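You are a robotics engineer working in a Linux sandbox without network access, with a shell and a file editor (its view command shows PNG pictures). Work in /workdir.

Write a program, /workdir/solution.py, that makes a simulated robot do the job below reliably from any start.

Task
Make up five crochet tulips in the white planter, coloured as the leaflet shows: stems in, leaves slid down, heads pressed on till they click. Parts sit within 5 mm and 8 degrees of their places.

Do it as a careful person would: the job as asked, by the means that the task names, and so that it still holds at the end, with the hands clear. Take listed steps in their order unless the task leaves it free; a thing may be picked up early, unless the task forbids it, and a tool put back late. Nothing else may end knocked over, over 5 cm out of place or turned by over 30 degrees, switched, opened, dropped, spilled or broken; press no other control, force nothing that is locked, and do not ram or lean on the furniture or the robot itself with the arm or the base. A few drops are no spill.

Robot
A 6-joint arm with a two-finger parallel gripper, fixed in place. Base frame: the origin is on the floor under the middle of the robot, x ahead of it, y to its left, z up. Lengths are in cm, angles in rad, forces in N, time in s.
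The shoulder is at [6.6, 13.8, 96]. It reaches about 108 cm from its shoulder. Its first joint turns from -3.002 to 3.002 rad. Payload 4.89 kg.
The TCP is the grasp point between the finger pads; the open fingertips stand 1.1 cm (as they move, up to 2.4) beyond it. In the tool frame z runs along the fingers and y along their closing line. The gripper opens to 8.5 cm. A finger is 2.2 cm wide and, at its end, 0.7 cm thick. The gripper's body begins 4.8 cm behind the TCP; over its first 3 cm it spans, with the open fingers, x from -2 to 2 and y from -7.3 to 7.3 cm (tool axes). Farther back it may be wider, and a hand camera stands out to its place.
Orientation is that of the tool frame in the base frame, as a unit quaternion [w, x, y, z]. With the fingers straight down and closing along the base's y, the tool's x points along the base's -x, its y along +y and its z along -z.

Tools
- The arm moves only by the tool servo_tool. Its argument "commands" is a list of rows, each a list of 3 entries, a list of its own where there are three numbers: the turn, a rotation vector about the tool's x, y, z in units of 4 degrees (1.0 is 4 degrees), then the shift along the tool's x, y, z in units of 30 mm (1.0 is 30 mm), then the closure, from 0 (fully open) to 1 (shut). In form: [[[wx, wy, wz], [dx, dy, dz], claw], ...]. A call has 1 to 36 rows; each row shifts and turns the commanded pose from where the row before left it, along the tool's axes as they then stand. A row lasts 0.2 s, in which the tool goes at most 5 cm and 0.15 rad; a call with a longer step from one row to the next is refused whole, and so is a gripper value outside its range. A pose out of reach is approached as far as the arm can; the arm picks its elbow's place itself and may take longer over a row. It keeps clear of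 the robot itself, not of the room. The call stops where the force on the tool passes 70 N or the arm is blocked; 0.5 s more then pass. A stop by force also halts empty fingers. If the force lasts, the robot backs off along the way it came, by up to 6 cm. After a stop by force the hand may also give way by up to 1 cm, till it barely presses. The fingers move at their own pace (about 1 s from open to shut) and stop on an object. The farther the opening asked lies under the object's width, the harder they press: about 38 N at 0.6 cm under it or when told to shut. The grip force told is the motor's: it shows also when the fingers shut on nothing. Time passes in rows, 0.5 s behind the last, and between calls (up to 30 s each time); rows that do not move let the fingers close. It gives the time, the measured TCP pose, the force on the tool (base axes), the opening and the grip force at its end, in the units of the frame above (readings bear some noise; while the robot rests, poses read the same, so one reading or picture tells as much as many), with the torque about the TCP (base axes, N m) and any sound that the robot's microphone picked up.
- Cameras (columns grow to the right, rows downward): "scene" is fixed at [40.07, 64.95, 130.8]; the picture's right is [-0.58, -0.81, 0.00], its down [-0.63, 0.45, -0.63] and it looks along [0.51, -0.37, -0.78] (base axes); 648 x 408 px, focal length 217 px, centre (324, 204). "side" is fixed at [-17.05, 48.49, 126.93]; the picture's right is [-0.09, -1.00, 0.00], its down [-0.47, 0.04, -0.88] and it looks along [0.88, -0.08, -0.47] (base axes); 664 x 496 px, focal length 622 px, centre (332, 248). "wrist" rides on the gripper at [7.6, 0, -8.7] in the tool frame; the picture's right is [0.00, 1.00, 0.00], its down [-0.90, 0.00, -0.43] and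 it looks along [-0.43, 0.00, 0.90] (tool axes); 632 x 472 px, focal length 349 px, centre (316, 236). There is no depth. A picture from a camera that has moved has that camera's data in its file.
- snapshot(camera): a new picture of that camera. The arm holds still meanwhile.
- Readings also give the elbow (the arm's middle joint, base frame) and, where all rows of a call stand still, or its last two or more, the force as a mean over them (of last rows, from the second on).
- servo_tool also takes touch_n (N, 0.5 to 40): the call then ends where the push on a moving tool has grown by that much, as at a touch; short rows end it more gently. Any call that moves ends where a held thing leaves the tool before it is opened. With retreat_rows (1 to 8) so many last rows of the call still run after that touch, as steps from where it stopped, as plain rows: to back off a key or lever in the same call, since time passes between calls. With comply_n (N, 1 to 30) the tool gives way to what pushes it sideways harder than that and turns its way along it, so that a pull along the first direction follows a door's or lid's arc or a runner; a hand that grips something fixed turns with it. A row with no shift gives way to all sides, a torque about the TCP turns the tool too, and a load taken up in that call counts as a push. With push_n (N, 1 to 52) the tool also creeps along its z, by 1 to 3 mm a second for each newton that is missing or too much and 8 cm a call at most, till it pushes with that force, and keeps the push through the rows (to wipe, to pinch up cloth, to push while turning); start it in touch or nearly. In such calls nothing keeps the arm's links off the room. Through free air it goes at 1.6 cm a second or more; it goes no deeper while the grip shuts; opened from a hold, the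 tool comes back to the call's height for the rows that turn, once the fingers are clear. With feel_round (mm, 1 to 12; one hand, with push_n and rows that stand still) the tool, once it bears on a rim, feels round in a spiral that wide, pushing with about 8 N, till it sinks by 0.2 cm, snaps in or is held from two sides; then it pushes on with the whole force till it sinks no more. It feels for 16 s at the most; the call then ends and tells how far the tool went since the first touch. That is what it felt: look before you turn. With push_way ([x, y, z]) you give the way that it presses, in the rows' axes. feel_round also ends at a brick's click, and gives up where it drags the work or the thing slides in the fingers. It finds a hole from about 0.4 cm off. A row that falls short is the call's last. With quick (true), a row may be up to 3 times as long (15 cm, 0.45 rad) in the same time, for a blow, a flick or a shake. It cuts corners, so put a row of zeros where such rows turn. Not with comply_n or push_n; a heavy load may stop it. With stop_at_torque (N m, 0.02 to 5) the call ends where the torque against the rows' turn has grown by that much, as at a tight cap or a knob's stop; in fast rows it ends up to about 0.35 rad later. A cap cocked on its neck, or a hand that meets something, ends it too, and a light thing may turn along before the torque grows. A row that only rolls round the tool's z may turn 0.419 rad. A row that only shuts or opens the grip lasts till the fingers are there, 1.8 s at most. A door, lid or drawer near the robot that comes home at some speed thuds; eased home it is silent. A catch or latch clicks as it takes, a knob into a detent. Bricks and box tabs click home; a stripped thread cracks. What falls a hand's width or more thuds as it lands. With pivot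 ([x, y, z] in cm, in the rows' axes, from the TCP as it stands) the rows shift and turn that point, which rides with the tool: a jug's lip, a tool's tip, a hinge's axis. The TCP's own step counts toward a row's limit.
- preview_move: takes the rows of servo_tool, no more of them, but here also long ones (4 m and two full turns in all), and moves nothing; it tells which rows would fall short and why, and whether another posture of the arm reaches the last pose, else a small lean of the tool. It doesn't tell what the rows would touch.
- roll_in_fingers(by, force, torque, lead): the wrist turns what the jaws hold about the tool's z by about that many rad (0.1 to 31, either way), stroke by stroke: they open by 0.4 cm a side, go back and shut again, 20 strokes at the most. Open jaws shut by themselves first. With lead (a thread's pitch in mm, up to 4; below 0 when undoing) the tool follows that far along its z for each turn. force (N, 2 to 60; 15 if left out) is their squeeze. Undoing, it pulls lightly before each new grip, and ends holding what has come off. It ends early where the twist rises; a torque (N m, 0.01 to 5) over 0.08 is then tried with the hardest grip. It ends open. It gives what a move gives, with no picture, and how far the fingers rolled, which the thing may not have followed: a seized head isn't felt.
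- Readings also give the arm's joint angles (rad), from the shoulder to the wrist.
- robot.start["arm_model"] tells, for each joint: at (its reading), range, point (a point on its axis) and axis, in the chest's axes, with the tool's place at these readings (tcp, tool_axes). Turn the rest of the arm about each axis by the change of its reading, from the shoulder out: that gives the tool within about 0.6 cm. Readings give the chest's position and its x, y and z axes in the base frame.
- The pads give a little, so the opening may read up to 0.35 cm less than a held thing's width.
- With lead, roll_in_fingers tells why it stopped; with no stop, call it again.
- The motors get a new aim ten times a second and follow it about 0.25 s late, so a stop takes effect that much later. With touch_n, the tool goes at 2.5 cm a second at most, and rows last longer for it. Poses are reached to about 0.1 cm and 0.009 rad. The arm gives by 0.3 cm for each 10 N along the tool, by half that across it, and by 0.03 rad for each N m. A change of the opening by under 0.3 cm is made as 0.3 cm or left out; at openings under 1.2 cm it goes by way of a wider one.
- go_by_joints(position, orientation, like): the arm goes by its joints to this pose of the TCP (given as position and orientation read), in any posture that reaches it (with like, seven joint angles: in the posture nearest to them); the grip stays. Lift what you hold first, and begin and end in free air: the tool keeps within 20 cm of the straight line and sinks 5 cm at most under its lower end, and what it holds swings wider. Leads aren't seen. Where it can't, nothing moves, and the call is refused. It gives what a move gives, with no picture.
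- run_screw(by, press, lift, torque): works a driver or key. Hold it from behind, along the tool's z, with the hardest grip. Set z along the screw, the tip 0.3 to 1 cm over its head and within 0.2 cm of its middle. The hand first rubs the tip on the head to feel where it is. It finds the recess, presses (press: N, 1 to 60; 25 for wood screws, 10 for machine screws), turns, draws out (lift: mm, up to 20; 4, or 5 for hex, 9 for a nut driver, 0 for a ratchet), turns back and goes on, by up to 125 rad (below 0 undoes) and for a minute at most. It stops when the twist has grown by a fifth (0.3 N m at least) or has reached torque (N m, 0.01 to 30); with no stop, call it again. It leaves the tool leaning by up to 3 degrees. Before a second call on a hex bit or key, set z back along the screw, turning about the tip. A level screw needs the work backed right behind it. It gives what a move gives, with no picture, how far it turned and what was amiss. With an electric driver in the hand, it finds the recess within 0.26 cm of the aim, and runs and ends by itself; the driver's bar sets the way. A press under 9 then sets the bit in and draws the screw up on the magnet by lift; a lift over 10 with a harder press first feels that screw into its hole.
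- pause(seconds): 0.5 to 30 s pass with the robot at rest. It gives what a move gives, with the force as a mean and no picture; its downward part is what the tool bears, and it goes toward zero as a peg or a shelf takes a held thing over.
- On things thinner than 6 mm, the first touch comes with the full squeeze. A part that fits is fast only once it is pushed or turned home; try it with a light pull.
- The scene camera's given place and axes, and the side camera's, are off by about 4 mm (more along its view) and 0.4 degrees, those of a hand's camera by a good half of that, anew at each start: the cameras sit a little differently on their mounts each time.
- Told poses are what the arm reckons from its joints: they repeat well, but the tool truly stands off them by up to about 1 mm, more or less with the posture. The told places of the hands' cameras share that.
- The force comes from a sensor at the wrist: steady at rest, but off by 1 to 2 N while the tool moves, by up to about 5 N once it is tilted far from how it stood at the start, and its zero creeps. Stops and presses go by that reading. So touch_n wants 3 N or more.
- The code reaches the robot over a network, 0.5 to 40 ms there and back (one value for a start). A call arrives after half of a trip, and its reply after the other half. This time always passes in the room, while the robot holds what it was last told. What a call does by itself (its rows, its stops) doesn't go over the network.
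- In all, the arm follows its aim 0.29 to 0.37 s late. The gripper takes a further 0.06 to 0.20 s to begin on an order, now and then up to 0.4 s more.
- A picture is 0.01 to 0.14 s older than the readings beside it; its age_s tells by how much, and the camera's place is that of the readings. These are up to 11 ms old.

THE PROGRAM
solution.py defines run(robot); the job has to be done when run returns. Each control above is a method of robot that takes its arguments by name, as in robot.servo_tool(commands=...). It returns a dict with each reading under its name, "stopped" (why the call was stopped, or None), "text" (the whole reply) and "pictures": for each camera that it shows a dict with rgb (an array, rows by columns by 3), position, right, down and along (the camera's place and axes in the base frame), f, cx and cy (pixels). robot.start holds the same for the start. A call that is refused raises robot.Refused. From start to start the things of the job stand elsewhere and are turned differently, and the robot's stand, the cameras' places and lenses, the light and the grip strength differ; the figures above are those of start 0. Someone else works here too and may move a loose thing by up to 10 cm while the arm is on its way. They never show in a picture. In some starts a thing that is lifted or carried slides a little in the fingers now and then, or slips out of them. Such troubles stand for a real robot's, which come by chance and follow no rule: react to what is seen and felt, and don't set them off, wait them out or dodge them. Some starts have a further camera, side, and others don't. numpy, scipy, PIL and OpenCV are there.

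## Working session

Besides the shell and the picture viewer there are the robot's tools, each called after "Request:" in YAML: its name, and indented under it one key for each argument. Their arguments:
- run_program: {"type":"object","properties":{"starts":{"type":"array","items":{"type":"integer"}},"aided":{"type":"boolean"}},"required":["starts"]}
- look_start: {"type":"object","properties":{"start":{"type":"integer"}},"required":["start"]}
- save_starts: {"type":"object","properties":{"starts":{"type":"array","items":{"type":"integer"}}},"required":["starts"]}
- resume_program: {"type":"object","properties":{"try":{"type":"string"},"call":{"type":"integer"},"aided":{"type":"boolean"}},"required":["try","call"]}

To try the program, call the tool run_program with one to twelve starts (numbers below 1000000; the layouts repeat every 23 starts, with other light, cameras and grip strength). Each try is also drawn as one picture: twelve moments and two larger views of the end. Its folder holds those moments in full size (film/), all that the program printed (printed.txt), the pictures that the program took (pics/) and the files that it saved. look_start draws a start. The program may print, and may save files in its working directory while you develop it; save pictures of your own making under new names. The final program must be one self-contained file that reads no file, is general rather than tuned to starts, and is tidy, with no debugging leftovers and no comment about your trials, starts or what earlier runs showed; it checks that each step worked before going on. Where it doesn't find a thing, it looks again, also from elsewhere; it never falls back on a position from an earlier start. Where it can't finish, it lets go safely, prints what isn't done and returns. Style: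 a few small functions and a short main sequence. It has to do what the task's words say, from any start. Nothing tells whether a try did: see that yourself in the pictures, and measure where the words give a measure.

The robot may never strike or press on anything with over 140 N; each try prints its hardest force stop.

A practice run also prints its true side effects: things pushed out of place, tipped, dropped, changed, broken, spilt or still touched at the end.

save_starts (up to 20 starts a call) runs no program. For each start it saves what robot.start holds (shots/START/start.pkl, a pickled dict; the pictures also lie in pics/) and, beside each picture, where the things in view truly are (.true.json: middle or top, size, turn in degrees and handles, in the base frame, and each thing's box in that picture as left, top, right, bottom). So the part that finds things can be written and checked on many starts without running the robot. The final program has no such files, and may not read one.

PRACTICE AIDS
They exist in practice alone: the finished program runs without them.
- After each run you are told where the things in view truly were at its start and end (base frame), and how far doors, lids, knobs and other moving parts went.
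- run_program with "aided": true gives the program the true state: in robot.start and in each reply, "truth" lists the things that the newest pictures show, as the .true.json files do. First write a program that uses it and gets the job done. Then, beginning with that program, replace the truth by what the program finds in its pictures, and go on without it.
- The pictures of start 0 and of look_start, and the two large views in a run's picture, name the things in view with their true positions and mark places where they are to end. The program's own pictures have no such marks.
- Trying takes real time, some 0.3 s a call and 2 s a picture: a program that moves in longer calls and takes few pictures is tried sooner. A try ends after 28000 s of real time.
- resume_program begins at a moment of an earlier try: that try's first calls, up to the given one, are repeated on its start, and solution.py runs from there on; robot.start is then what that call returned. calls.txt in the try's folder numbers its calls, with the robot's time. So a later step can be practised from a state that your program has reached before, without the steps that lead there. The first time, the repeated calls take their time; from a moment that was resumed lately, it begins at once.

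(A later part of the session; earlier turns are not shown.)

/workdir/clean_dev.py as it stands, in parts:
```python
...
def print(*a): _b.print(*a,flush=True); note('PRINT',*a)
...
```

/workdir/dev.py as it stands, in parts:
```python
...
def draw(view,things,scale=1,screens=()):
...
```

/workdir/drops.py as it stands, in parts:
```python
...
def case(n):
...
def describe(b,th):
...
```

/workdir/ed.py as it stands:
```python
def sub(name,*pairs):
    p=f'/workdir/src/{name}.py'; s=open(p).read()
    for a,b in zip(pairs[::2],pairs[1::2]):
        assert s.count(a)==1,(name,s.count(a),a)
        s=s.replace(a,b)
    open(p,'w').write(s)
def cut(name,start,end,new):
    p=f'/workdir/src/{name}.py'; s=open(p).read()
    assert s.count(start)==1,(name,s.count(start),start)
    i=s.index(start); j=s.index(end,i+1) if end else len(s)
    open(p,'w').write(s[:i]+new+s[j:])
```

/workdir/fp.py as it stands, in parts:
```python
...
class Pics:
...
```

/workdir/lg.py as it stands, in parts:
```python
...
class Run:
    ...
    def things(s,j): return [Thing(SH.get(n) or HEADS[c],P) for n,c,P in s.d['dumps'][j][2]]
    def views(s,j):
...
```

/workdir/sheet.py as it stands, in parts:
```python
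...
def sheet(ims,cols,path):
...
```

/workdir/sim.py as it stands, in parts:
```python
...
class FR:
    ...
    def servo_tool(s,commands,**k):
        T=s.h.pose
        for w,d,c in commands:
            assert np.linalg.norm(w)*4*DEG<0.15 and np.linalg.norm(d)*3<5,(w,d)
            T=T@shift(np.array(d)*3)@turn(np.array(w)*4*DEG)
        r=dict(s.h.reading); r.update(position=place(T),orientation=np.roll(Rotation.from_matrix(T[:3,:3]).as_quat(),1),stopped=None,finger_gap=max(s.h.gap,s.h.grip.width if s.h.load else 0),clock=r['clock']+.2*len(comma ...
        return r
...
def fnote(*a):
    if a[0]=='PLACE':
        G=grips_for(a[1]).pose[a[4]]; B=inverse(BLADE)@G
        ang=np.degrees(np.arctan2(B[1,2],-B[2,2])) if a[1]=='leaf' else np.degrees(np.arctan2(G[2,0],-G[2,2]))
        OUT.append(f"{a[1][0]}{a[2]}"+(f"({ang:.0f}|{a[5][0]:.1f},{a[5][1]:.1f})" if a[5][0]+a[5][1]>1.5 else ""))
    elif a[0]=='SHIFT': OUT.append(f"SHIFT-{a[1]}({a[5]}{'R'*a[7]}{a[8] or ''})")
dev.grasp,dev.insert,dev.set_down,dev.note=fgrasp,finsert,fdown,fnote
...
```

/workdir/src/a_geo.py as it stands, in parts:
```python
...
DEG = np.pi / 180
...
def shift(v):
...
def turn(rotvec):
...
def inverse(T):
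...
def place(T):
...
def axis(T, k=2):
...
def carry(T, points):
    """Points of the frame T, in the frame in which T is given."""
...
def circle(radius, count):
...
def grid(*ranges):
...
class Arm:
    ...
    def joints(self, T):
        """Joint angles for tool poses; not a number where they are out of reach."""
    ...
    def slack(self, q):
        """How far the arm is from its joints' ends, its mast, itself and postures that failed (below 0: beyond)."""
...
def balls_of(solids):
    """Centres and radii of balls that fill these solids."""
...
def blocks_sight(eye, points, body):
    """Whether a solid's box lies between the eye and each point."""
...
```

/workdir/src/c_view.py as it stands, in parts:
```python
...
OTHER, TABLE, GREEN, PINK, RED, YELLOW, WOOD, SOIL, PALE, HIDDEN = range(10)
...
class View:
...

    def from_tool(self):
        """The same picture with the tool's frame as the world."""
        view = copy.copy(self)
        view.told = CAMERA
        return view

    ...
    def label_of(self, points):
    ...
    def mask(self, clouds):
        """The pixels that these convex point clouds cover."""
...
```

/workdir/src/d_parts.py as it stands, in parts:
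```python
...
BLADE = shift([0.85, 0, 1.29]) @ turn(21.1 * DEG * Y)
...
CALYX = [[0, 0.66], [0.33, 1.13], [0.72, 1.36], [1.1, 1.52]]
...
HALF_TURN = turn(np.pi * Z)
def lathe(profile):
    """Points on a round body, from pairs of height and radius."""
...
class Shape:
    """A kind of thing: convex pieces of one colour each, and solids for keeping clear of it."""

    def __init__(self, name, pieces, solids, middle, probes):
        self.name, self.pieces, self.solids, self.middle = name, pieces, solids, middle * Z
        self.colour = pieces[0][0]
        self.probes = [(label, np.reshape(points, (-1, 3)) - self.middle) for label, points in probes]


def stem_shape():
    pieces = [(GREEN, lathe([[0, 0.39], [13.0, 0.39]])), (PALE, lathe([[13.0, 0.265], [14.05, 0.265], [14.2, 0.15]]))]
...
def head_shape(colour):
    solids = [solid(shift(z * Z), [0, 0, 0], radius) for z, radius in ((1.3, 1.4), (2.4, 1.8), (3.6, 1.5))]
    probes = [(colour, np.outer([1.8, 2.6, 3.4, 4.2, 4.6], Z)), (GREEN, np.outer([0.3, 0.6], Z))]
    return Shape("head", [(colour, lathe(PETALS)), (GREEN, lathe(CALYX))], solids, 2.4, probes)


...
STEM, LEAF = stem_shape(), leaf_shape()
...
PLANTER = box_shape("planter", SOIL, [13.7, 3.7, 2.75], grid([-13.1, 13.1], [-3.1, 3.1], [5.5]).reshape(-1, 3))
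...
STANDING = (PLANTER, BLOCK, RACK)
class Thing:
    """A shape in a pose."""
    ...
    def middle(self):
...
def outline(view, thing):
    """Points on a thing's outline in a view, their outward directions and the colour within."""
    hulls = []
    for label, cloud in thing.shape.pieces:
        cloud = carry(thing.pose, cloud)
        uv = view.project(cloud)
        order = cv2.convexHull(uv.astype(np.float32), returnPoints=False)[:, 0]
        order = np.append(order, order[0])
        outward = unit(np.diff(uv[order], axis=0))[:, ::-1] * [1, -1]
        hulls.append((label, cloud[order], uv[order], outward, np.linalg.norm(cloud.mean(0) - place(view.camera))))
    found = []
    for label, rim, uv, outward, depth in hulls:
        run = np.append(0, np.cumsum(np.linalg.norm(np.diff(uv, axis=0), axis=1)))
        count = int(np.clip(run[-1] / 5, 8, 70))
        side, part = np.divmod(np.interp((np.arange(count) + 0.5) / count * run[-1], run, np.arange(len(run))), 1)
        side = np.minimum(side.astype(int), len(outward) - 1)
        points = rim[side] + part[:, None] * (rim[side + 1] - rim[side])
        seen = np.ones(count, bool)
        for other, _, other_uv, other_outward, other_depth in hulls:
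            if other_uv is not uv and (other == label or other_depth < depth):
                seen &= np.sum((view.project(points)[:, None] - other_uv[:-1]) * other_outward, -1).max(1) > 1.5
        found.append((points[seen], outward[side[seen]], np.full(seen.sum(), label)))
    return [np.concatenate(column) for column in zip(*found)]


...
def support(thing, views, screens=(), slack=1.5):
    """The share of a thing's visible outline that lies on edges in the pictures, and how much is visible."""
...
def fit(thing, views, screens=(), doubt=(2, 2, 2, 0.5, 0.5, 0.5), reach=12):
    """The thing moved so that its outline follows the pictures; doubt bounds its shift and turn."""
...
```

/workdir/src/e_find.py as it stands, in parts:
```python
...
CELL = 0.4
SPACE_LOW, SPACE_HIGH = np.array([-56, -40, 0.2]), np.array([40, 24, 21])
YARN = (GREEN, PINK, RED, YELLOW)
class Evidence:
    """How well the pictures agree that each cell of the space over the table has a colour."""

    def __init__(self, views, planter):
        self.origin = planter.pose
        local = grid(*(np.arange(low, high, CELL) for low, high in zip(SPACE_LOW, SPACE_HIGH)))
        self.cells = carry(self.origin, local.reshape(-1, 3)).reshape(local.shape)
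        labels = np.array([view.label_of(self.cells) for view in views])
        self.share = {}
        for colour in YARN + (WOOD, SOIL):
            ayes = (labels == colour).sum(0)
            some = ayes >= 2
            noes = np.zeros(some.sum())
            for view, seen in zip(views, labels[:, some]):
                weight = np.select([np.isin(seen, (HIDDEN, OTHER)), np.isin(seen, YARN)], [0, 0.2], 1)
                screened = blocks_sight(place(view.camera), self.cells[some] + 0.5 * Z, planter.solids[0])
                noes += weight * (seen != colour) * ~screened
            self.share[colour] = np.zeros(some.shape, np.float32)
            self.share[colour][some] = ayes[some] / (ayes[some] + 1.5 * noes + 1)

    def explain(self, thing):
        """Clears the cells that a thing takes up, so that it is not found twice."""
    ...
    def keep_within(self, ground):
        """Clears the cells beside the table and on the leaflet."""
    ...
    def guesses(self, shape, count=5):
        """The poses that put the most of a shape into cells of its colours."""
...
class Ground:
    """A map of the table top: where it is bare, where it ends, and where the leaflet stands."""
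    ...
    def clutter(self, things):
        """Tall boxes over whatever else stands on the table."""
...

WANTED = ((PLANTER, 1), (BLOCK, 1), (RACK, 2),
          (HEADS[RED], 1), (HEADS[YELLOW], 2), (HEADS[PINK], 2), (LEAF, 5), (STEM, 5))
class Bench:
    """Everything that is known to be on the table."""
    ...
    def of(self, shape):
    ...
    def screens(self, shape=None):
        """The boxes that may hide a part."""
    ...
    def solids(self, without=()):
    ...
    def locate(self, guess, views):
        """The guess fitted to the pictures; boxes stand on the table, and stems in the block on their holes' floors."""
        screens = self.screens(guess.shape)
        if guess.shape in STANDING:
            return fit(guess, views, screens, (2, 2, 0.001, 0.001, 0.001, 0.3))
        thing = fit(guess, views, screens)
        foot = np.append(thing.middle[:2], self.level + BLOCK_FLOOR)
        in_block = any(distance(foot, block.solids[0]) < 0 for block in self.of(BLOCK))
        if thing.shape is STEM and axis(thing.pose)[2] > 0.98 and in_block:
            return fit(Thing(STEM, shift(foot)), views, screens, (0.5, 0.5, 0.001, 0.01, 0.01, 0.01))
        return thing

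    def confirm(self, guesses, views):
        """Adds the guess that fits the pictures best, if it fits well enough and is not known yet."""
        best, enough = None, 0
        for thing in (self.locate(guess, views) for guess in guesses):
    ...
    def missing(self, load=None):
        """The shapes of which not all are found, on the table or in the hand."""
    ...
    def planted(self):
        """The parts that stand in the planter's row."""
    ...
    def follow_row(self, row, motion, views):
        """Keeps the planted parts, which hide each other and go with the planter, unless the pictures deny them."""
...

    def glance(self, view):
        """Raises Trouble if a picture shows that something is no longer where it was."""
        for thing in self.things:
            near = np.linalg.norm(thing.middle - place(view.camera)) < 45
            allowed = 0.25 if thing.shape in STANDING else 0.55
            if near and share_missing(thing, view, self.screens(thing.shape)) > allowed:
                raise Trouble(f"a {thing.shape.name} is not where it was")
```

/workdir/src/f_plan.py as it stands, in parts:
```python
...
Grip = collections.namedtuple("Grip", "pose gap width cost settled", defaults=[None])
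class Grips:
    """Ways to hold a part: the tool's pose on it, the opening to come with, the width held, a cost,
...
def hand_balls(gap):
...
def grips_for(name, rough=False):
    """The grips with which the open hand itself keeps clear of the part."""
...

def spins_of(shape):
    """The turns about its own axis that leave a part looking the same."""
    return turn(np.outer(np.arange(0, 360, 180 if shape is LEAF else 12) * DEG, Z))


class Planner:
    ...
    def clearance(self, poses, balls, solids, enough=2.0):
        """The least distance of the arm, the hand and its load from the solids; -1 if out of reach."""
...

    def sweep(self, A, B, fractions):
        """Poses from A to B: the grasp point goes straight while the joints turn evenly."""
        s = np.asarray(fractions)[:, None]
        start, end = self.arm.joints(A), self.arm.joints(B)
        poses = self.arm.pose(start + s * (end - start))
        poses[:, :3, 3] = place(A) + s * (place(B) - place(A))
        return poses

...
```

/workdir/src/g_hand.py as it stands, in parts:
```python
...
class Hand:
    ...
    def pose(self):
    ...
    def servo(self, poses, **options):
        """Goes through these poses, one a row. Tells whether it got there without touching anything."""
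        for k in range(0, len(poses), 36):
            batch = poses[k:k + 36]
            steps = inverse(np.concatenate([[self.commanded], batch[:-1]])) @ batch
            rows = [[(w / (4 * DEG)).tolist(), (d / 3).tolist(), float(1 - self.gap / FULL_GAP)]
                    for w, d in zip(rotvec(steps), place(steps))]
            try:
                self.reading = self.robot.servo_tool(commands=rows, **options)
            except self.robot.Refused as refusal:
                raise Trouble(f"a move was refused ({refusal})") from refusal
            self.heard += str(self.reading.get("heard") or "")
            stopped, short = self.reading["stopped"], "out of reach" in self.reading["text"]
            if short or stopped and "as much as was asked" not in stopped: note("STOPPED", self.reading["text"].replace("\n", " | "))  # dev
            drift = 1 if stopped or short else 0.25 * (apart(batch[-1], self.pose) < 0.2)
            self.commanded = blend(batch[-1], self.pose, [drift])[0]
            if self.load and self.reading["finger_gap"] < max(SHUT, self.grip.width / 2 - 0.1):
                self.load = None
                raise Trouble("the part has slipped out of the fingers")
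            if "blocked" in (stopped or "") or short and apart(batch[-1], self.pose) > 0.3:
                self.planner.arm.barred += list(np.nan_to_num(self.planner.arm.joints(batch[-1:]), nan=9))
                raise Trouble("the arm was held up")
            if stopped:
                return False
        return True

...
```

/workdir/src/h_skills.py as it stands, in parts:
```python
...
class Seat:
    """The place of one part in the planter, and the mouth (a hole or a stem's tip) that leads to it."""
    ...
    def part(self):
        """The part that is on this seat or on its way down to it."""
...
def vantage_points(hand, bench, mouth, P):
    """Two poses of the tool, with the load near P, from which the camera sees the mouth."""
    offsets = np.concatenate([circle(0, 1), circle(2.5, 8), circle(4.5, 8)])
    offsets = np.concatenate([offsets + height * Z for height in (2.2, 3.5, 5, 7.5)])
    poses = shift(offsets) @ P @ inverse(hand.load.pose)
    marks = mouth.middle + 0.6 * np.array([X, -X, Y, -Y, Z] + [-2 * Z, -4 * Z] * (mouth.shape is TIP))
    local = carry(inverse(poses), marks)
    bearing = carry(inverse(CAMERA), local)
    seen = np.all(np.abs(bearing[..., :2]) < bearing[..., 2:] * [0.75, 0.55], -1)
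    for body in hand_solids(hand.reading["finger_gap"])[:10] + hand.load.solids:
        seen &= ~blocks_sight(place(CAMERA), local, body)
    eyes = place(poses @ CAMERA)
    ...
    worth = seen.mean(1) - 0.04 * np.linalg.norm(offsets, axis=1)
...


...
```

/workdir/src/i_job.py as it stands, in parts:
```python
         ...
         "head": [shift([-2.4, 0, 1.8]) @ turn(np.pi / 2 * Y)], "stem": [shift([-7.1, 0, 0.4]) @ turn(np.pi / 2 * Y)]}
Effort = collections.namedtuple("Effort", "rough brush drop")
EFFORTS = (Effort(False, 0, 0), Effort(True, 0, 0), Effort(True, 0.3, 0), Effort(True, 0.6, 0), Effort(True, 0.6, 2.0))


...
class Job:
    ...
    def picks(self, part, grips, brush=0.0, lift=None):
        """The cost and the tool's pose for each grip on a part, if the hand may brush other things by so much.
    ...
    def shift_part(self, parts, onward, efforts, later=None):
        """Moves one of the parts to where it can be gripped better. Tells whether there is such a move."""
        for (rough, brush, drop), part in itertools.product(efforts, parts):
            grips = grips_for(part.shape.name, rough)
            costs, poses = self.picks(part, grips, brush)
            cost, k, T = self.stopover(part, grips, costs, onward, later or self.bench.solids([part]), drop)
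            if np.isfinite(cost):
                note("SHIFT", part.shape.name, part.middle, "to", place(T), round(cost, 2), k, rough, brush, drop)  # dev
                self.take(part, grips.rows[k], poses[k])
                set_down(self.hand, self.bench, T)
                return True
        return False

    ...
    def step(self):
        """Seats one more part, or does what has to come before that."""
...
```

View /workdir/v/sheet.png

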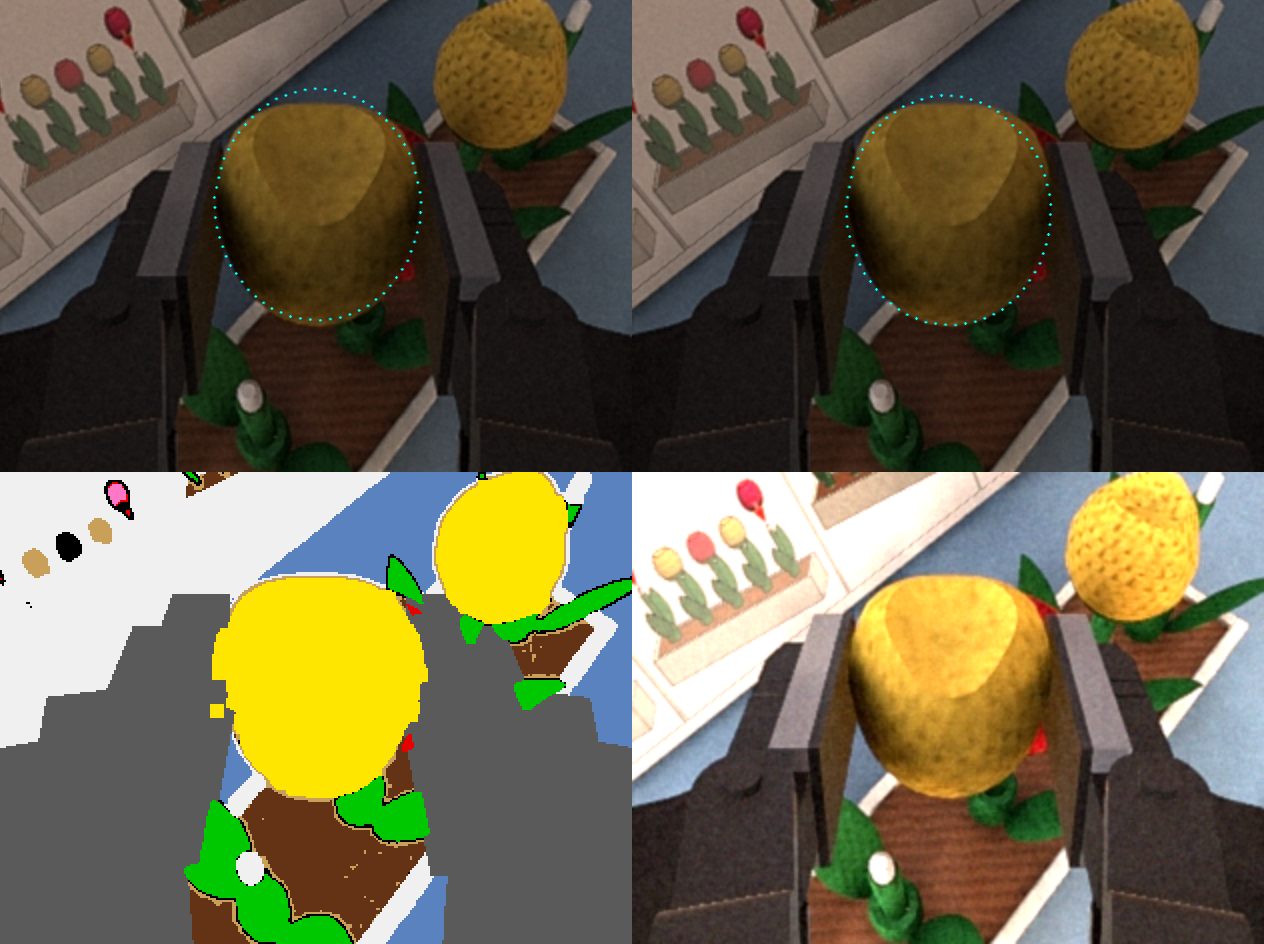

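```bash
cd /workdir && export OMP_NUM_THREADS=1 OPENBLAS_NUM_THREADS=1 && rm -rf src_bak2 && cp -r src src_bak2 && python - <<'E'
from ed import *
sub('d_parts','''    """A kind of thing: convex pieces of one colour each, and solids for keeping clear of it."""

    def __init__(self, name, pieces, solids, middle, probes):
        self.name, self.pieces, self.solids, self.middle = name, pieces, solids, middle * Z
        self.colour = pieces[0][0]
''','''    """A kind of thing: convex pieces of one colour each, and solids for keeping clear of it.

    Above the height ragged its outline differs from side to side and is not used.
    """

    def __init__(self, name, pieces, solids, middle, probes, ragged=np.inf):
        self.name, self.pieces, self.solids, self.middle = name, pieces, solids, middle * Z
        self.colour, self.ragged = pieces[0][0], ragged
''','''(GREEN, lathe(CALYX))], solids, 2.4, probes)''','''(GREEN, lathe(CALYX))], solids, 2.4, probes, 4.6)''',
'''        seen = np.ones(count, bool)
''','''        seen = (points - place(thing.pose)) @ axis(thing.pose) < thing.shape.ragged
''')
sub('e_find','''    def __init__(self, views, planter):
        self.origin = planter.pose
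        local = grid(*(np.arange(low, high, CELL) for low, high in zip(SPACE_LOW, SPACE_HIGH)))
        self.cells = carry(self.origin, local.reshape(-1, 3)).reshape(local.shape)
        labels = np.array([view.label_of(self.cells) for view in views])
        self.share = {}
        for colour in YARN + (WOOD, SOIL):
            ayes = (labels == colour).sum(0)
            some = ayes >= 2
            noes = np.zeros(some.sum())
            for view, seen in zip(views, labels[:, some]):
                weight = np.select([np.isin(seen, (HIDDEN, OTHER)), np.isin(seen, YARN)], [0, 0.2], 1)
                screened = blocks_sight(place(view.camera), self.cells[some] + 0.5 * Z, planter.solids[0])
                noes += weight * (seen != colour) * ~screened
            self.share[colour] = np.zeros(some.shape, np.float32)
            self.share[colour][some] = ayes[some] / (ayes[some] + 1.5 * noes + 1)
''','''    def __init__(self, views, planter, known):
        self.origin = planter.pose
        local = grid(*(np.arange(low, high, CELL) for low, high in zip(SPACE_LOW, SPACE_HIGH)))
        self.cells = carry(self.origin, local.reshape(-1, 3)).reshape(local.shape)
        clouds = [carry(thing.pose, cloud) for thing in known for _, cloud in thing.shape.pieces]
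        labels = np.array([view.without(clouds).label_of(self.cells) for view in views])
        self.share = {}
        for colour in YARN + (WOOD, SOIL):
            some = (labels == colour).sum(0) >= 2
            ayes, noes = np.zeros((2, some.sum()))
            for view, seen in zip(views, labels[:, some]):
                weight = np.select([np.isin(seen, (HIDDEN, OTHER)), np.isin(seen, YARN)], [0, 0.2], 1)
                in_sight = ~blocks_sight(place(view.camera), self.cells[some] + 0.5 * Z, planter.solids[0])
                ayes += (seen == colour) * (in_sight | (colour == SOIL))
                noes += weight * (seen != colour) * in_sight
            self.share[colour] = np.zeros(some.shape, np.float32)
            self.share[colour][some] = ayes / (ayes + 1.5 * noes + 1)
''')
sub('c_view','''    def from_tool(self):''','''    def without(self, clouds):
        """The same picture with all that these convex point clouds cover taken as hidden."""
        view = copy.copy(self)
        view.labels = np.where(cv2.dilate(self.mask(clouds), None) > 0, HIDDEN, self.labels).astype(np.uint8)
        return view

    def from_tool(self):''')
sub('e_find','''        if thing.shape is STEM and axis(thing.pose)[2] > 0.98 and in_block:
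            return fit(Thing(STEM, shift(foot)), views, screens, (0.5, 0.5, 0.001, 0.01, 0.01, 0.01))
        return thing
''','''        if thing.shape is STEM and axis(thing.pose)[2] > 0.98 and in_block:
            return fit(Thing(STEM, shift(foot)), views, screens, (0.5, 0.5, 0.001, 0.01, 0.01, 0.01))
        if thing.shape is STEM:
            ways = [fit(Thing(STEM, thing.pose @ end), views, screens) for end in END_FOR_END]
            return max([thing] + ways, key=lambda way: np.prod(support(way, views, screens)))
        return thing
''','''WANTED = (''','''END_FOR_END = [shift(length * Z) @ turn(np.pi * X) for length in (13.0, 14.2)]
WANTED = (''')
E
sed -n '/def study/,/def glance/p' src/e_find.py | head -3; ls runs | tail -40 | tr '\n' ' '; cat t8.py
```

```text
    def study(self, views, load=None):
        """Finds everything anew, first where it was last."""
        row, before = self.planted(), self.planter.pose
022_start47 022_start60 022_start64 023_start115 023_start116 023_start117 023_start120 023_start125 023_start126 023_start127 023_start128 023_start131 023_start133 023_start136 023_start137 025_start128 025_start131 025_start136 025_start200 026_start300 026_start301 026_start302 026_start303 026_start304 026_start305 026_start306 026_start307 026_start308 026_start309 026_start310 026_start311 027_start303 027_start307 027_start308 027_start309 027_start310 028_start310 029_start310 030_start310 031_start303 from lg import *
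import sim
from sim import *
name,j,s=sys.argv[1],int(sys.argv[2]),int(sys.argv[3])
r=Run(name); th=r.things(j); b=Bench(th[0]); b.things=th; b.study(r.views(j))
st=pickle.load(open(f'shots/{s}/start.pkl','rb')); rb=FR(st); h=rb.h=Hand(rb); h.planner.level=b.level; job=Job(h,b); sim.OUT=[]
for x in job.seats: x.clicked=bool(x.part)
try:
    for n in range(40):
        if all(x.done for x in job.seats): break
        job.step()
except Trouble as e: sim.OUT.append('!!! '+str(e))
print(' '.join(sim.OUT))
for p in job.loose(job.open_seats()[0].shape) if job.open_seats() else ():
    G=grips_for(p.shape.name,True); L=inverse(b.planter.pose)@p.pose; P=h.planner
    print(f"at {place(L)} up {axis(L)} mid {p.middle} free {np.isfinite(P.rate(G,p,[],2.5)[0]).sum()} fixed {np.isfinite(P.rate(G,p,b.fixed,2.5)[0]).sum()} all {np.isfinite(P.rate(G,p,b.solids([p]),2.5)[0]).sum()} of {len(G.rows)}")
    for t in b.things:
        if t is not p:
            n=np.isfinite(P.rate(G,p,t.solids,2.5)[0]).sum(); print(t.shape.name,place(inverse(b.planter.pose)@t.pose),n)
    c,T=P.rate(G,p,[],2.5)
    for k in np.flatnonzero(np.isfinite(c)):
        g=G.rows[k].pose; print(k,place(g),np.round([P.clearance(T[k][None],hand_balls(1.8),t.solids)[0] for t in b.things if t is not p],1).min(), [t.shape.name for t in b.things if t is not p and P.clearance(T[k][None],hand_balls(1.8),t.solids)[0]<0.08])
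```

```bash
cd /workdir && export OMP_NUM_THREADS=1 OPENBLAS_NUM_THREADS=1 && python - <<'E'
from ed import *
sub('e_find','''END_FOR_END = [shift(length * Z) @ turn(np.pi * X) for length in (13.0, 14.2)]
''','''END_FOR_END = shift(13.0 * Z) @ turn(np.pi * X)
''','''            ways = [fit(Thing(STEM, thing.pose @ end), views, screens) for end in END_FOR_END]
            return max([thing] + ways, key=lambda way: np.prod(support(way, views, screens)))
''','''            reverse = fit(Thing(STEM, thing.pose @ END_FOR_END), views, screens)
            return max(thing, reverse, key=lambda way: np.prod(support(way, views, screens)))
''','''    """How well the pictures agree that each cell of the space over the table has a colour."""

    def __init__(self, views, planter, known):
        self.origin = planter.pose
''','''    """How well the pictures agree that each cell over the table has a colour which nothing known accounts for."""

    def __init__(self, views, planter, known, ground):
        self.origin = planter.pose
''','''        clouds = [carry(thing.pose, cloud) for thing in known for _, cloud in thing.shape.pieces]
''','''        parts = [thing for thing in known if thing.shape not in STANDING]
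        clouds = [carry(part.pose, cloud) for part in parts for _, cloud in part.shape.pieces]
''','''            self.share[colour][some] = ayes / (ayes + 1.5 * noes + 1)
''','''            self.share[colour][some] = ayes / (ayes + 1.5 * noes + 1)
        self.keep_within(ground)
        for thing in known:
            self.explain(thing)
''')
cut('e_find','    def study(self, views, load=None):','    def glance(self, view):','''    def seek(self, shapes, known, views, load):
        """Finds the things of these shapes, first where they were last."""
        for shape, thing in itertools.product(shapes, known):
            if thing.shape is shape and shape in self.missing(load):
                self.confirm([thing], views)
        lacking = [shape for shape in shapes if shape in self.missing(load)]
        evidence = lacking and Evidence(views, self.planter, self.things, self.ground)
        for shape in lacking:
            while shape in self.missing(load) and self.confirm(evidence.guesses(shape), views):
                evidence.explain(self.things[-1])

    def study(self, views, load=None):
        """Finds everything anew."""
        row, before = self.planted(), self.planter.pose
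        known, self.things = [thing for thing in self.things if thing not in row], []
        self.ground = Ground(views, self.planter)
        self.seek([PLANTER], known, views, load)
        self.things = self.things or [self.planter]
        self.planter = self.things[0]
        self.follow_row(row, self.planter.pose @ inverse(before), views)
        self.seek([shape for shape, _ in WANTED[1:]], known, views, load)
        self.fixed = self.ground.walls + self.ground.clutter(self.things)

''')
E
cat > t16.py <<'E'
from lg import *
R=Run('030_start310')
for j in (0,1,2,4):
    vs=R.views(j); th=R.things(j); b=Bench(th[0]); b.things=th; t=time.time(); dev.note=lambda *a:None if 0 else None
    b.study(vs); print(j,len(b.things),b.things[-1].middle,b.things[-1].share,time.time()-t)
E
sed -i '1a import dev' t16.py; python t16.py | grep -v row
cat > t17.py <<'E'
from fp import *
import dev; dev.note=lambda *a:None
P=Pics('026_start307'); b=P.bench; b.study(P.vs); print(len(b.things))
for h in (1,2,3,4): b.things.append(Seat(b,STEM,h).goal)
b.things=[t for t in b.things if t.shape is not STEM or t.middle[2]>83]
vs=[P.view(k) for k in range(39,49)]
sheet([cv2.resize(P.view(k).rgb[:,:,::-1],None,fx=.36,fy=.36) for k in range(37,49)],6,'v/sheet.png')
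E
python t17.py
```

```text
0 19 [ 43.84 -65.21  74.97] 0.740909090909091 7.017680406570435
1 19 [ 43.84 -65.21  74.97] 0.7471526195899773 7.152049541473389
2 19 [ 43.86 -65.2   74.95] 0.7887029288702929 6.121041536331177
4 19 [ 43.83 -65.22  74.96] 0.7172995780590717 6.151388645172119
19
```

View /workdir/v/sheet.png

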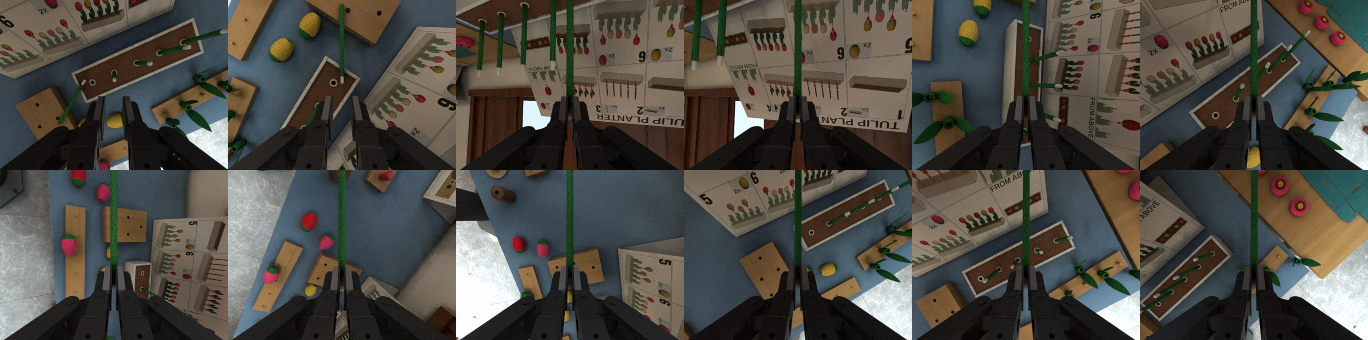

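```bash
cd /workdir && export OMP_NUM_THREADS=1 OPENBLAS_NUM_THREADS=1 && python - <<'E'
from ed import *
sub('h_skills','''circle(2.5, 8), circle(4.5, 8)])''','''circle(2.5, 8), circle(4.5, 8), circle(9, 8)])''')
E
cat > t17.py <<'E'
from fp import *
import dev; dev.note=lambda *a:None
P=Pics('026_start307'); b=P.bench; b.study(P.vs); print(len(b.things))
for h in (1,2,3,4): b.things.append(Seat(b,STEM,h).goal)
b.things=[t for t in b.things if t.shape is not STEM or t.middle[2]>83]
vs=[P.view(k) for k in range(66,76)]
b.study(vs); st=[t for t in b.of(STEM) if t.middle[2]<83]
for t in st:
    r=fit(Thing(STEM,t.pose@END_FOR_END),vs,b.screens()); print(t.middle,axis(t.pose),support(t,vs,b.screens()),support(r,vs,b.screens()))
sheet([cv2.resize(draw(P.view(k),st),None,fx=.36,fy=.36,interpolation=cv2.INTER_AREA) for k in range(62,80)],6,'v/sheet.png')
E
python t17.py
```

```text
19
[ 54.09 -60.67  74.35] [ 0.25 -0.97  0.  ] (np.float64(0.8789144050104384), 476) (np.float64(0.8052738336713996), 490)
```

View /workdir/v/sheet.png

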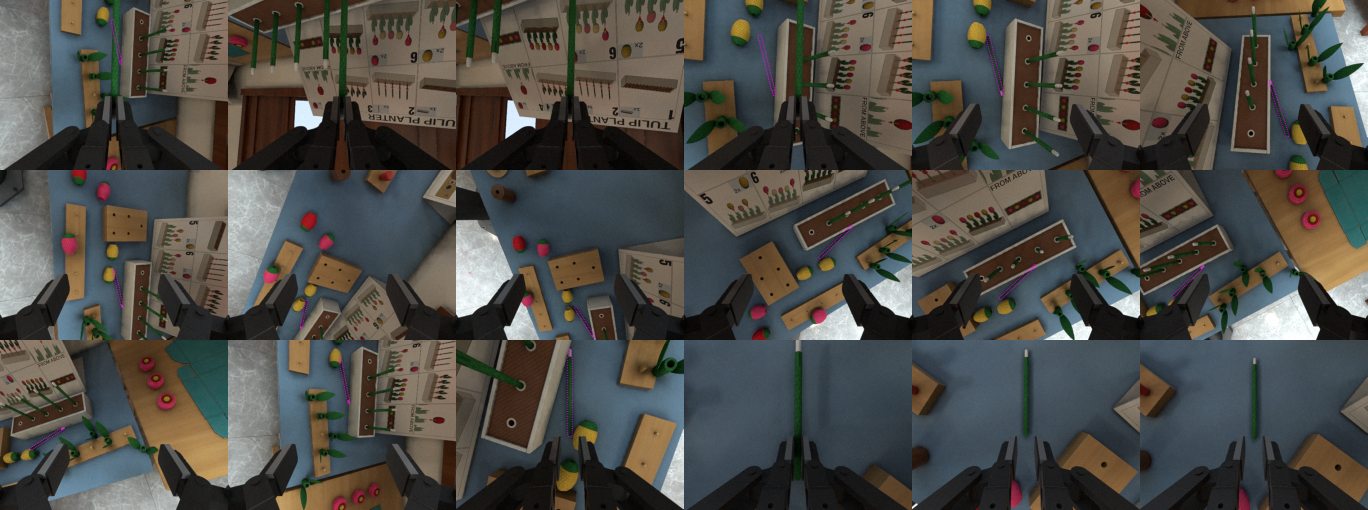

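```bash
cd /workdir && export OMP_NUM_THREADS=1 OPENBLAS_NUM_THREADS=1 && python - <<'E'
from ed import *
sub('f_plan','''def spins_of(shape):''','''PINCH_POINTS = {"stem": np.outer(np.arange(1, 13.5, 2), Z), "head": np.array([2.4 * Z]),
                "leaf": np.concatenate([[1.3 * Z]] + [carry(side, np.outer([3.3, 4.7, 6.0], Z))
                                                      for side in (BLADE, HALF_TURN @ BLADE)])}


def slants():
    """Turns of a hand that points down, from upright to steeply slanted, with its camera on either side."""
    yaw, tilt, roll, flip = grid(range(0, 360, 15), (0, 15, 30, 42, 53, 64), (0, -18, 18), (0, 180)).reshape(-1, 4).T
    return turn(np.outer(yaw * DEG, Z)) @ turn(np.outer(roll * DEG, X)) @ turn(
        np.outer(np.pi - tilt * DEG, Y)) @ turn(np.outer(flip * DEG, Z))


def pinch_grip(part, point, T, gap):
    """The grip of a pinch at this point; the fingers turn the part about the vertical till it is narrowest."""
    centres, radii = balls_of(part.solids)
    near = centres[np.linalg.norm(centres - point, axis=1) < (0 if part.shape.name == "head" else 1.6)]
    angles = np.arange(-45, 46, 5) * DEG
    turned = shift(point) @ turn(np.outer(angles, Z)) @ shift(-point) @ T
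    k = np.argmin(np.ptp(np.vstack([near, point]) @ axis(turned, 1).T, axis=0) + 0.2 * np.abs(angles))
    cost = 0.5 + abs(angles[k]) + 0.1 * gap + abs(axis(T, 1)[2])
    return Grip(inverse(part.pose) @ T, gap, None, cost, inverse(part.pose) @ turned[k])


def spins_of(shape):''','''    def sweep(self, A, B, fractions):''','''    def pinches(self, part, solids):
        """Makeshift grips by the fingertips, at any angle, for a part that lies awkwardly."""
        rows, pads = [], shift([[0, 0, -1.3], [0, 0, -1.9], [0.8, 0, -2.12], [-0.8, 0, -2.12]])
        gaps = (4.4, 5.4) if part.shape.name == "head" else (1.8, 2.8, 4.0)
        for point in carry(part.pose, PINCH_POINTS[part.shape.name]):
            poses = (shift(point + 0.11 * Z) @ slants()[:, None] @ pads).reshape(-1, 4, 4)
            for gap in gaps:
                poses = poses[self.clearance(poses, hand_balls(gap), solids, 0.2) > 0.08]
                wide = np.isfinite(self.costs(poses, np.full(len(poses), gap), part.solids, 0))
                rows += [pinch_grip(part, point, T, gap) for T in poses[wide]]
                poses = poses[~wide]
        return Grips(sorted(rows, key=lambda row: row.cost)[::1 + len(rows) // 200])

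    def sweep(self, A, B, fractions):''')
sub('i_job','''Effort = collections.namedtuple("Effort", "rough brush drop")
EFFORTS = (Effort(False, 0, 0), Effort(True, 0, 0), Effort(True, 0.3, 0), Effort(True, 0.6, 0), Effort(True, 0.6, 2.0))
''','''Effort = collections.namedtuple("Effort", "kind brush drop")
EFFORTS = (Effort("plain", 0, 0), Effort("rough", 0, 0), Effort("pinch", 0, 0.4))
''','''        for (rough, brush, drop), part in itertools.product(efforts, parts):
            grips = grips_for(part.shape.name, rough)
            costs, poses = self.picks(part, grips, brush)
''','''        for (rough, brush, drop), part in itertools.product(efforts, parts):
            if rough == "pinch":
                grips = self.planner.pinches(part, self.bench.solids([part]))
            else:
                grips = grips_for(part.shape.name, rough == "rough")
            if not grips.rows:
                continue
            costs, poses = self.picks(part, grips, brush)
''')
E
sed -i "s/{'R'\*a\[7\]}/{a[7][0] if a[7]!='plain' else ''}{a[7][1] if a[7]!='plain' else ''}/; s/s.h.grip.width if/(s.h.grip.width or 1) if/" sim.py
sed -i 's/self.grip.width \/ 2 - 0.1/(self.grip.width or 0) \/ 2 - 0.1/' src/g_hand.py
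timeout 570 python drops.py "[0,11,31,50,110,113,121,10,21,24,28,30,32,35,47,59,77,81,95,94,97,100,103,104,112,114,128,132,25,33,67,135]" 2 | cut -c1-170
```

```text
ok  0 [11s] stem at [-13.1  -8.    0.4] dir -6 up 0.00: SHIFT-stem(6.04pi) s0(-60|1.6,0.4)
ok  11 [16s] stem at [12.1  4.3  0.4] dir 164 up -0.00: s4 s3 s2 s1 SHIFT-stem(9.13pi) s0(-60|1.5,0.5)
ok  31 [8s] leaf at [-5.3 -9.3  1.1] dir -157 up 0.07: l2 l1 SHIFT-leaf(3.14pi) l0
ok  50 [5s] head at [ 3.4 -3.   7.3] dir -37 up -0.00: h0(-75|0.8,0.7) SHIFT-head(6.26pi) h4
ok  110 [6s] leaf at [-4.9 -1.3  6.6] dir 118 up 0.07: l2 l1(20|0.7,1.0) SHIFT-leaf(6.9pi) l0
ok  121 [3s] head at [13.5 10.3  1.8] dir 2 up 0.00: h1 SHIFT-head(3.5pi) h3
ok  113 [8s] leaf at [4.2 2.8 7.6] dir 136 up 0.31: l3 l2 l1 SHIFT-leaf(6.31pi) l0
BAD 10 [3s] stem at [-0.4 -4.6  0.4] dir 1 up 0.00: s1 !!! no grip gets a stem to its place
BAD 21 [4s] stem at [ 2.8 -1.   5.9] dir -38 up -0.00: s3 s2 s1 s0(-60|1.5,0.4) !!! there is no clear way
BAD 28 [3s] leaf at [  2.7 -10.6   2.1] dir -10 up 0.31: l1 SHIFT-leaf(4.04ro) !!! there is no clear way
ok  24 [11s] leaf at [18.1  0.2  1.1] dir 92 up 0.07: l3 l2 l1(55|0.9,1.8)^2 SHIFT-leaf(4.77pi) l0(45|1.1,1.2)
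ok  30 [7s] leaf at [2.6 1.6 6.6] dir -177 up 0.07: l4 l3 l2 l1(20|0.5,1.0) SHIFT-leaf(7.91pi) l0
ok  32 [5s] leaf at [1.4 7.8 2.1] dir 42 up 0.31: SHIFT-leaf(3.34pi) l0(20|0.7,1.0)
BAD 47 [0s] head at [ 6.  10.7  1.8] dir 160 up 0.00: !!! no grip gets a head to its place
BAD 59 [1s] head at [10.1  6.6  1.8] dir 128 up -0.00: h4(45|1.1,0.7) !!! no grip gets a head to its place
ok  35 [7s] leaf at [9.8 8.5 2.1] dir 61 up 0.31: l4 l3 l2 l1(0|1.5,1.7)^5 SHIFT-leaf(3.58pi) l0(20|0.7,1.0)
BAD 77 [5s] stem at [21.   6.9  0.4] dir 7 up 0.00: s4 s3 s2 s1 !!! no grip gets a stem to its place
BAD 81 [5s] stem at [21.2  2.5  0.4] dir -16 up 0.00: s4 s3 s2 s1 !!! no grip gets a stem to its place
ok  95 [6s] leaf at [-2.2  6.2  2.1] dir 16 up 0.31: l2 l1 SHIFT-leaf(3.11pi) l0(-20|0.7,1.0)
ok  94 [11s] leaf at [16.1 -4.   1.1] dir 57 up 0.07: l4 l3 l2 l1(-20|0.7,1.0) SHIFT-leaf(4.6pi) l0(45|1.2,1.1)
ok  97 [10s] leaf at [12.4 -9.4  2.1] dir 84 up 0.31: l4(30|0.5,1.1) l3 l2(-20|0.7,1.4) l1(0|1.5,1.7)^5 SHIFT-leaf(3.62pi) l0(20|0.8,1.0)
ok  100 [7s] leaf at [20.1 -3.6  2.1] dir 131 up 0.31: l1 SHIFT-leaf(3.28pi) l0(-20|0.7,1.0)
ok  104 [9s] leaf at [19.  -3.5  1.1] dir 110 up 0.07: l1 SHIFT-leaf(4.64pi) l0(45|1.1,1.1)
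ok  103 [14s] leaf at [ 9.  -2.2  6.6] dir 67 up 0.07: l2 l1(0|0.4,1.5)^2 SHIFT-leaf(7.53pi) l0(45|1.1,1.1)
ok  114 [10s] leaf at [19.6 -2.7  1.1] dir 60 up 0.07: l4 l3 l2 l1(45|1.5,1.7)^2 SHIFT-leaf(4.33pi) l0(45|1.1,1.2)
BAD 128 [1s] head at [11.   7.4  1.8] dir 45 up 0.00: h4(45|1.1,0.7) !!! no grip gets a head to its place
BAD 112 [13s] leaf at [18.8 -0.9  1.1] dir -7 up 0.07: l4 l3(30|0.5,1.2) l2 l1(-20|1.5,1.8)^5 SHIFT-leaf(5.0pi) !!! there is no clear way
BAD 132 [1s] head at [-7.5  7.7  1.8] dir 166 up -0.00: h0(60|1.8,0.7) !!! there is no clear way
ok  33 [4s] leaf at [13.1  9.8  2.1] dir 21 up 0.31: SHIFT-leaf(2.99pi) l0(-20|0.7,1.0)
BAD 67 [2s] head at [2.9 8.7 1.8] dir 171 up -0.00: h0(75|0.9,0.9) !!! no grip gets a head to its place
ok  135 [2s] head at [-1.8  6.6  1.8] dir -26 up 0.00: SHIFT-head(4.81pi) h1
ok  25 [10s] leaf at [4.7 9.4 1.1] dir -132 up 0.07: l2 l1 SHIFT-leaf(4.42pi) l0(45|1.1,1.1)
```

```bash
cd /workdir && export OMP_NUM_THREADS=1 OPENBLAS_NUM_THREADS=1 && cat > why2.py <<'E'
from drops import *
import traceback
for n in eval(sys.argv[1]):
    import sim; OUT=sim.OUT=[]; h,b,j,th,seat=case(n); d=describe(b,th)
    try:
        for _ in range(16):
            if all(x.done for x in j.seats if x.shape is seat.shape): break
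            j.step()
    except Trouble as e:
        I=inverse(b.planter.pose); a=h.planner.arm; S=b.solids(); ends=np.array([h.pose,h.goal])
        print(n,d,[f.name for f in traceback.extract_tb(e.__traceback__)][2:-2],'from',place(I@h.pose),axis(I@h.pose),'q',a.joints(h.pose),'to',place(I@h.goal),axis(I@h.goal),a.joints(h.goal),'slack',a.slack(a.joints(ends)))
        print('   hand',h.planner.clearance(ends,hand_balls(round(h.reading['finger_gap'],1)),S),'all',h.planner.clearance(ends,h.balls,S))
        print('   up',h.planner.clearance(shift(np.outer(np.arange(0,14),Z))@h.pose,h.balls,S))
        print('   back',h.planner.clearance(h.pose@shift(np.outer(-np.arange(0,14),Z)),h.balls,S))
E
python why2.py "[21,28,112,132]"
```

```text
21 stem at [ 2.8 -1.   5.9] dir -38 up -0.00 ['finsert'] from [ 7.45 -5.86 11.64] [-0.17  0.59 -0.79] q [-1.22  0.86  1.23  2.14  0.91  0.92] to [-17.72  -8.51  21.25] [ 0.35  0.79 -0.5 ] [-1.08  0.43  2.27  3.64  1.01 -0.37] slack [0.46 0.34]
   hand [2. 2.] all [0.21 2.  ]
   up [0.21 0.21 0.21 0.21 0.21 0.21 0.21 0.69 1.53 2.   2.   2.   2.   2.  ]
   back [ 0.21 -0.15 -0.45 -0.49 -0.37 -0.04  0.33  0.7   1.07  1.77  2.    2.    2.    2.  ]
28 leaf at [  2.7 -10.6   2.1] dir -10 up 0.31 ['shift_part', 'fdown'] from [  0.65 -10.26   5.69] [-0.03  0.01 -1.  ] q [-1.14  1.25  0.45  1.67  1.56  0.19] to [-29.71  21.83   5.2 ] [-0.01  0.03 -1.  ] [-0.67  0.8   1.37  2.19  1.54  1.84] slack [0.23 0.39]
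   hand [0.54 2.  ] all [0.54 1.77]
   up [ 0.54  0.36  0.65  1.03  1.44  1.87  2.    2.    2.    2.   -1.   -1.   -1.   -1.  ]
   back [ 0.54  0.39  0.7   1.08  1.5   1.93  2.    2.    2.   -1.   -1.   -1.   -1.   -1.  ]
112 leaf at [18.8 -0.9  1.1] dir -7 up 0.07 ['shift_part', 'fdown'] from [20.22 -4.36  6.02] [ 0.33  0.21 -0.92] q [-1.08  1.38  0.34  2.13  1.53 -2.34] to [-36.76 -10.99   5.92] [ 0.18  0.35 -0.92] [-0.72  0.47  2.24  3.1   1.46 -2.51] slack [0.12 0.31]
   hand [1.09 2.  ] all [0.68 2.  ]
   up [ 0.68  0.68  0.69  0.89  1.56  2.    2.    2.    2.   -1.   -1.   -1.   -1.   -1.  ]
   back [ 0.68  0.35  0.02 -0.04  0.79  1.33  0.98  0.62  0.26 -0.02  0.2  -0.1   0.07  0.91]
132 head at [-7.5  7.7  1.8] dir 166 up -0.00 ['finsert'] from [-8.26  8.22  5.57] [ 0.44 -0.3  -0.85] q [-0.73  1.07  0.96  2.09  2.13  1.04] to [-9.99  1.69 21.3 ] [ 0.86  0.09 -0.5 ] [-0.75  0.74  1.62  3.26  2.2  -2.71] slack [0.15 0.14]
   hand [0.8  1.68] all [0.8 1.2]
   up [0.8  0.5  0.31 0.26 0.3  0.39 0.89 1.59 1.7  1.71 2.   2.   2.   2.  ]
   back [0.8  1.01 1.24 1.48 1.74 2.   2.   2.   2.   2.   2.   2.   2.   2.  ]
```

```bash
cd /workdir; ls; wc -l src/*.py; cat final.sh build.sh
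```

```text
base0.py
build.sh
cal.py
cal0.npy
calls.py
clean_dev.py
cs.py
dev.py
drop_hook.py
drops.py
ed.py
exp1.py
final.sh
final_v1.py
final_v2.py
fp.py
g.py
hook.py
lg.py
lib0.py
pics
rect.py
runs
shapecal.py
sheet.py
shots
sim.py
solution.py
src
src_bak1
src_bak2
start0
survey.py
t1.py
t10.py
t11.py
t12.py
t13.py
t14.py
t15.py
t16.py
t17.py
t2.py
t3.py
t4.py
t5.py
t6.py
t7.py
t8.py
t9.py
v
why.py
why2.py
  242 src/a_geo.py
  180 src/c_view.py
  182 src/d_parts.py
  274 src/e_find.py
  241 src/f_plan.py
  154 src/g_hand.py
  255 src/h_skills.py
  203 src/i_job.py
   89 src/j_main.py
    4 src/survey_only.py
   13 src/z_dev.py
 1837 total
#!/bin/bash
cd /workdir
cat src/[a-j]_*.py | grep -v '# dev$' > solution.py
python -c "import ast;ast.parse(open('solution.py').read())" && wc -l solution.py
#!/bin/bash
cd /workdir && cat src/?_*.py > solution.py && python -c "import ast;ast.parse(open('solution.py').read())" && wc -l solution.py
```

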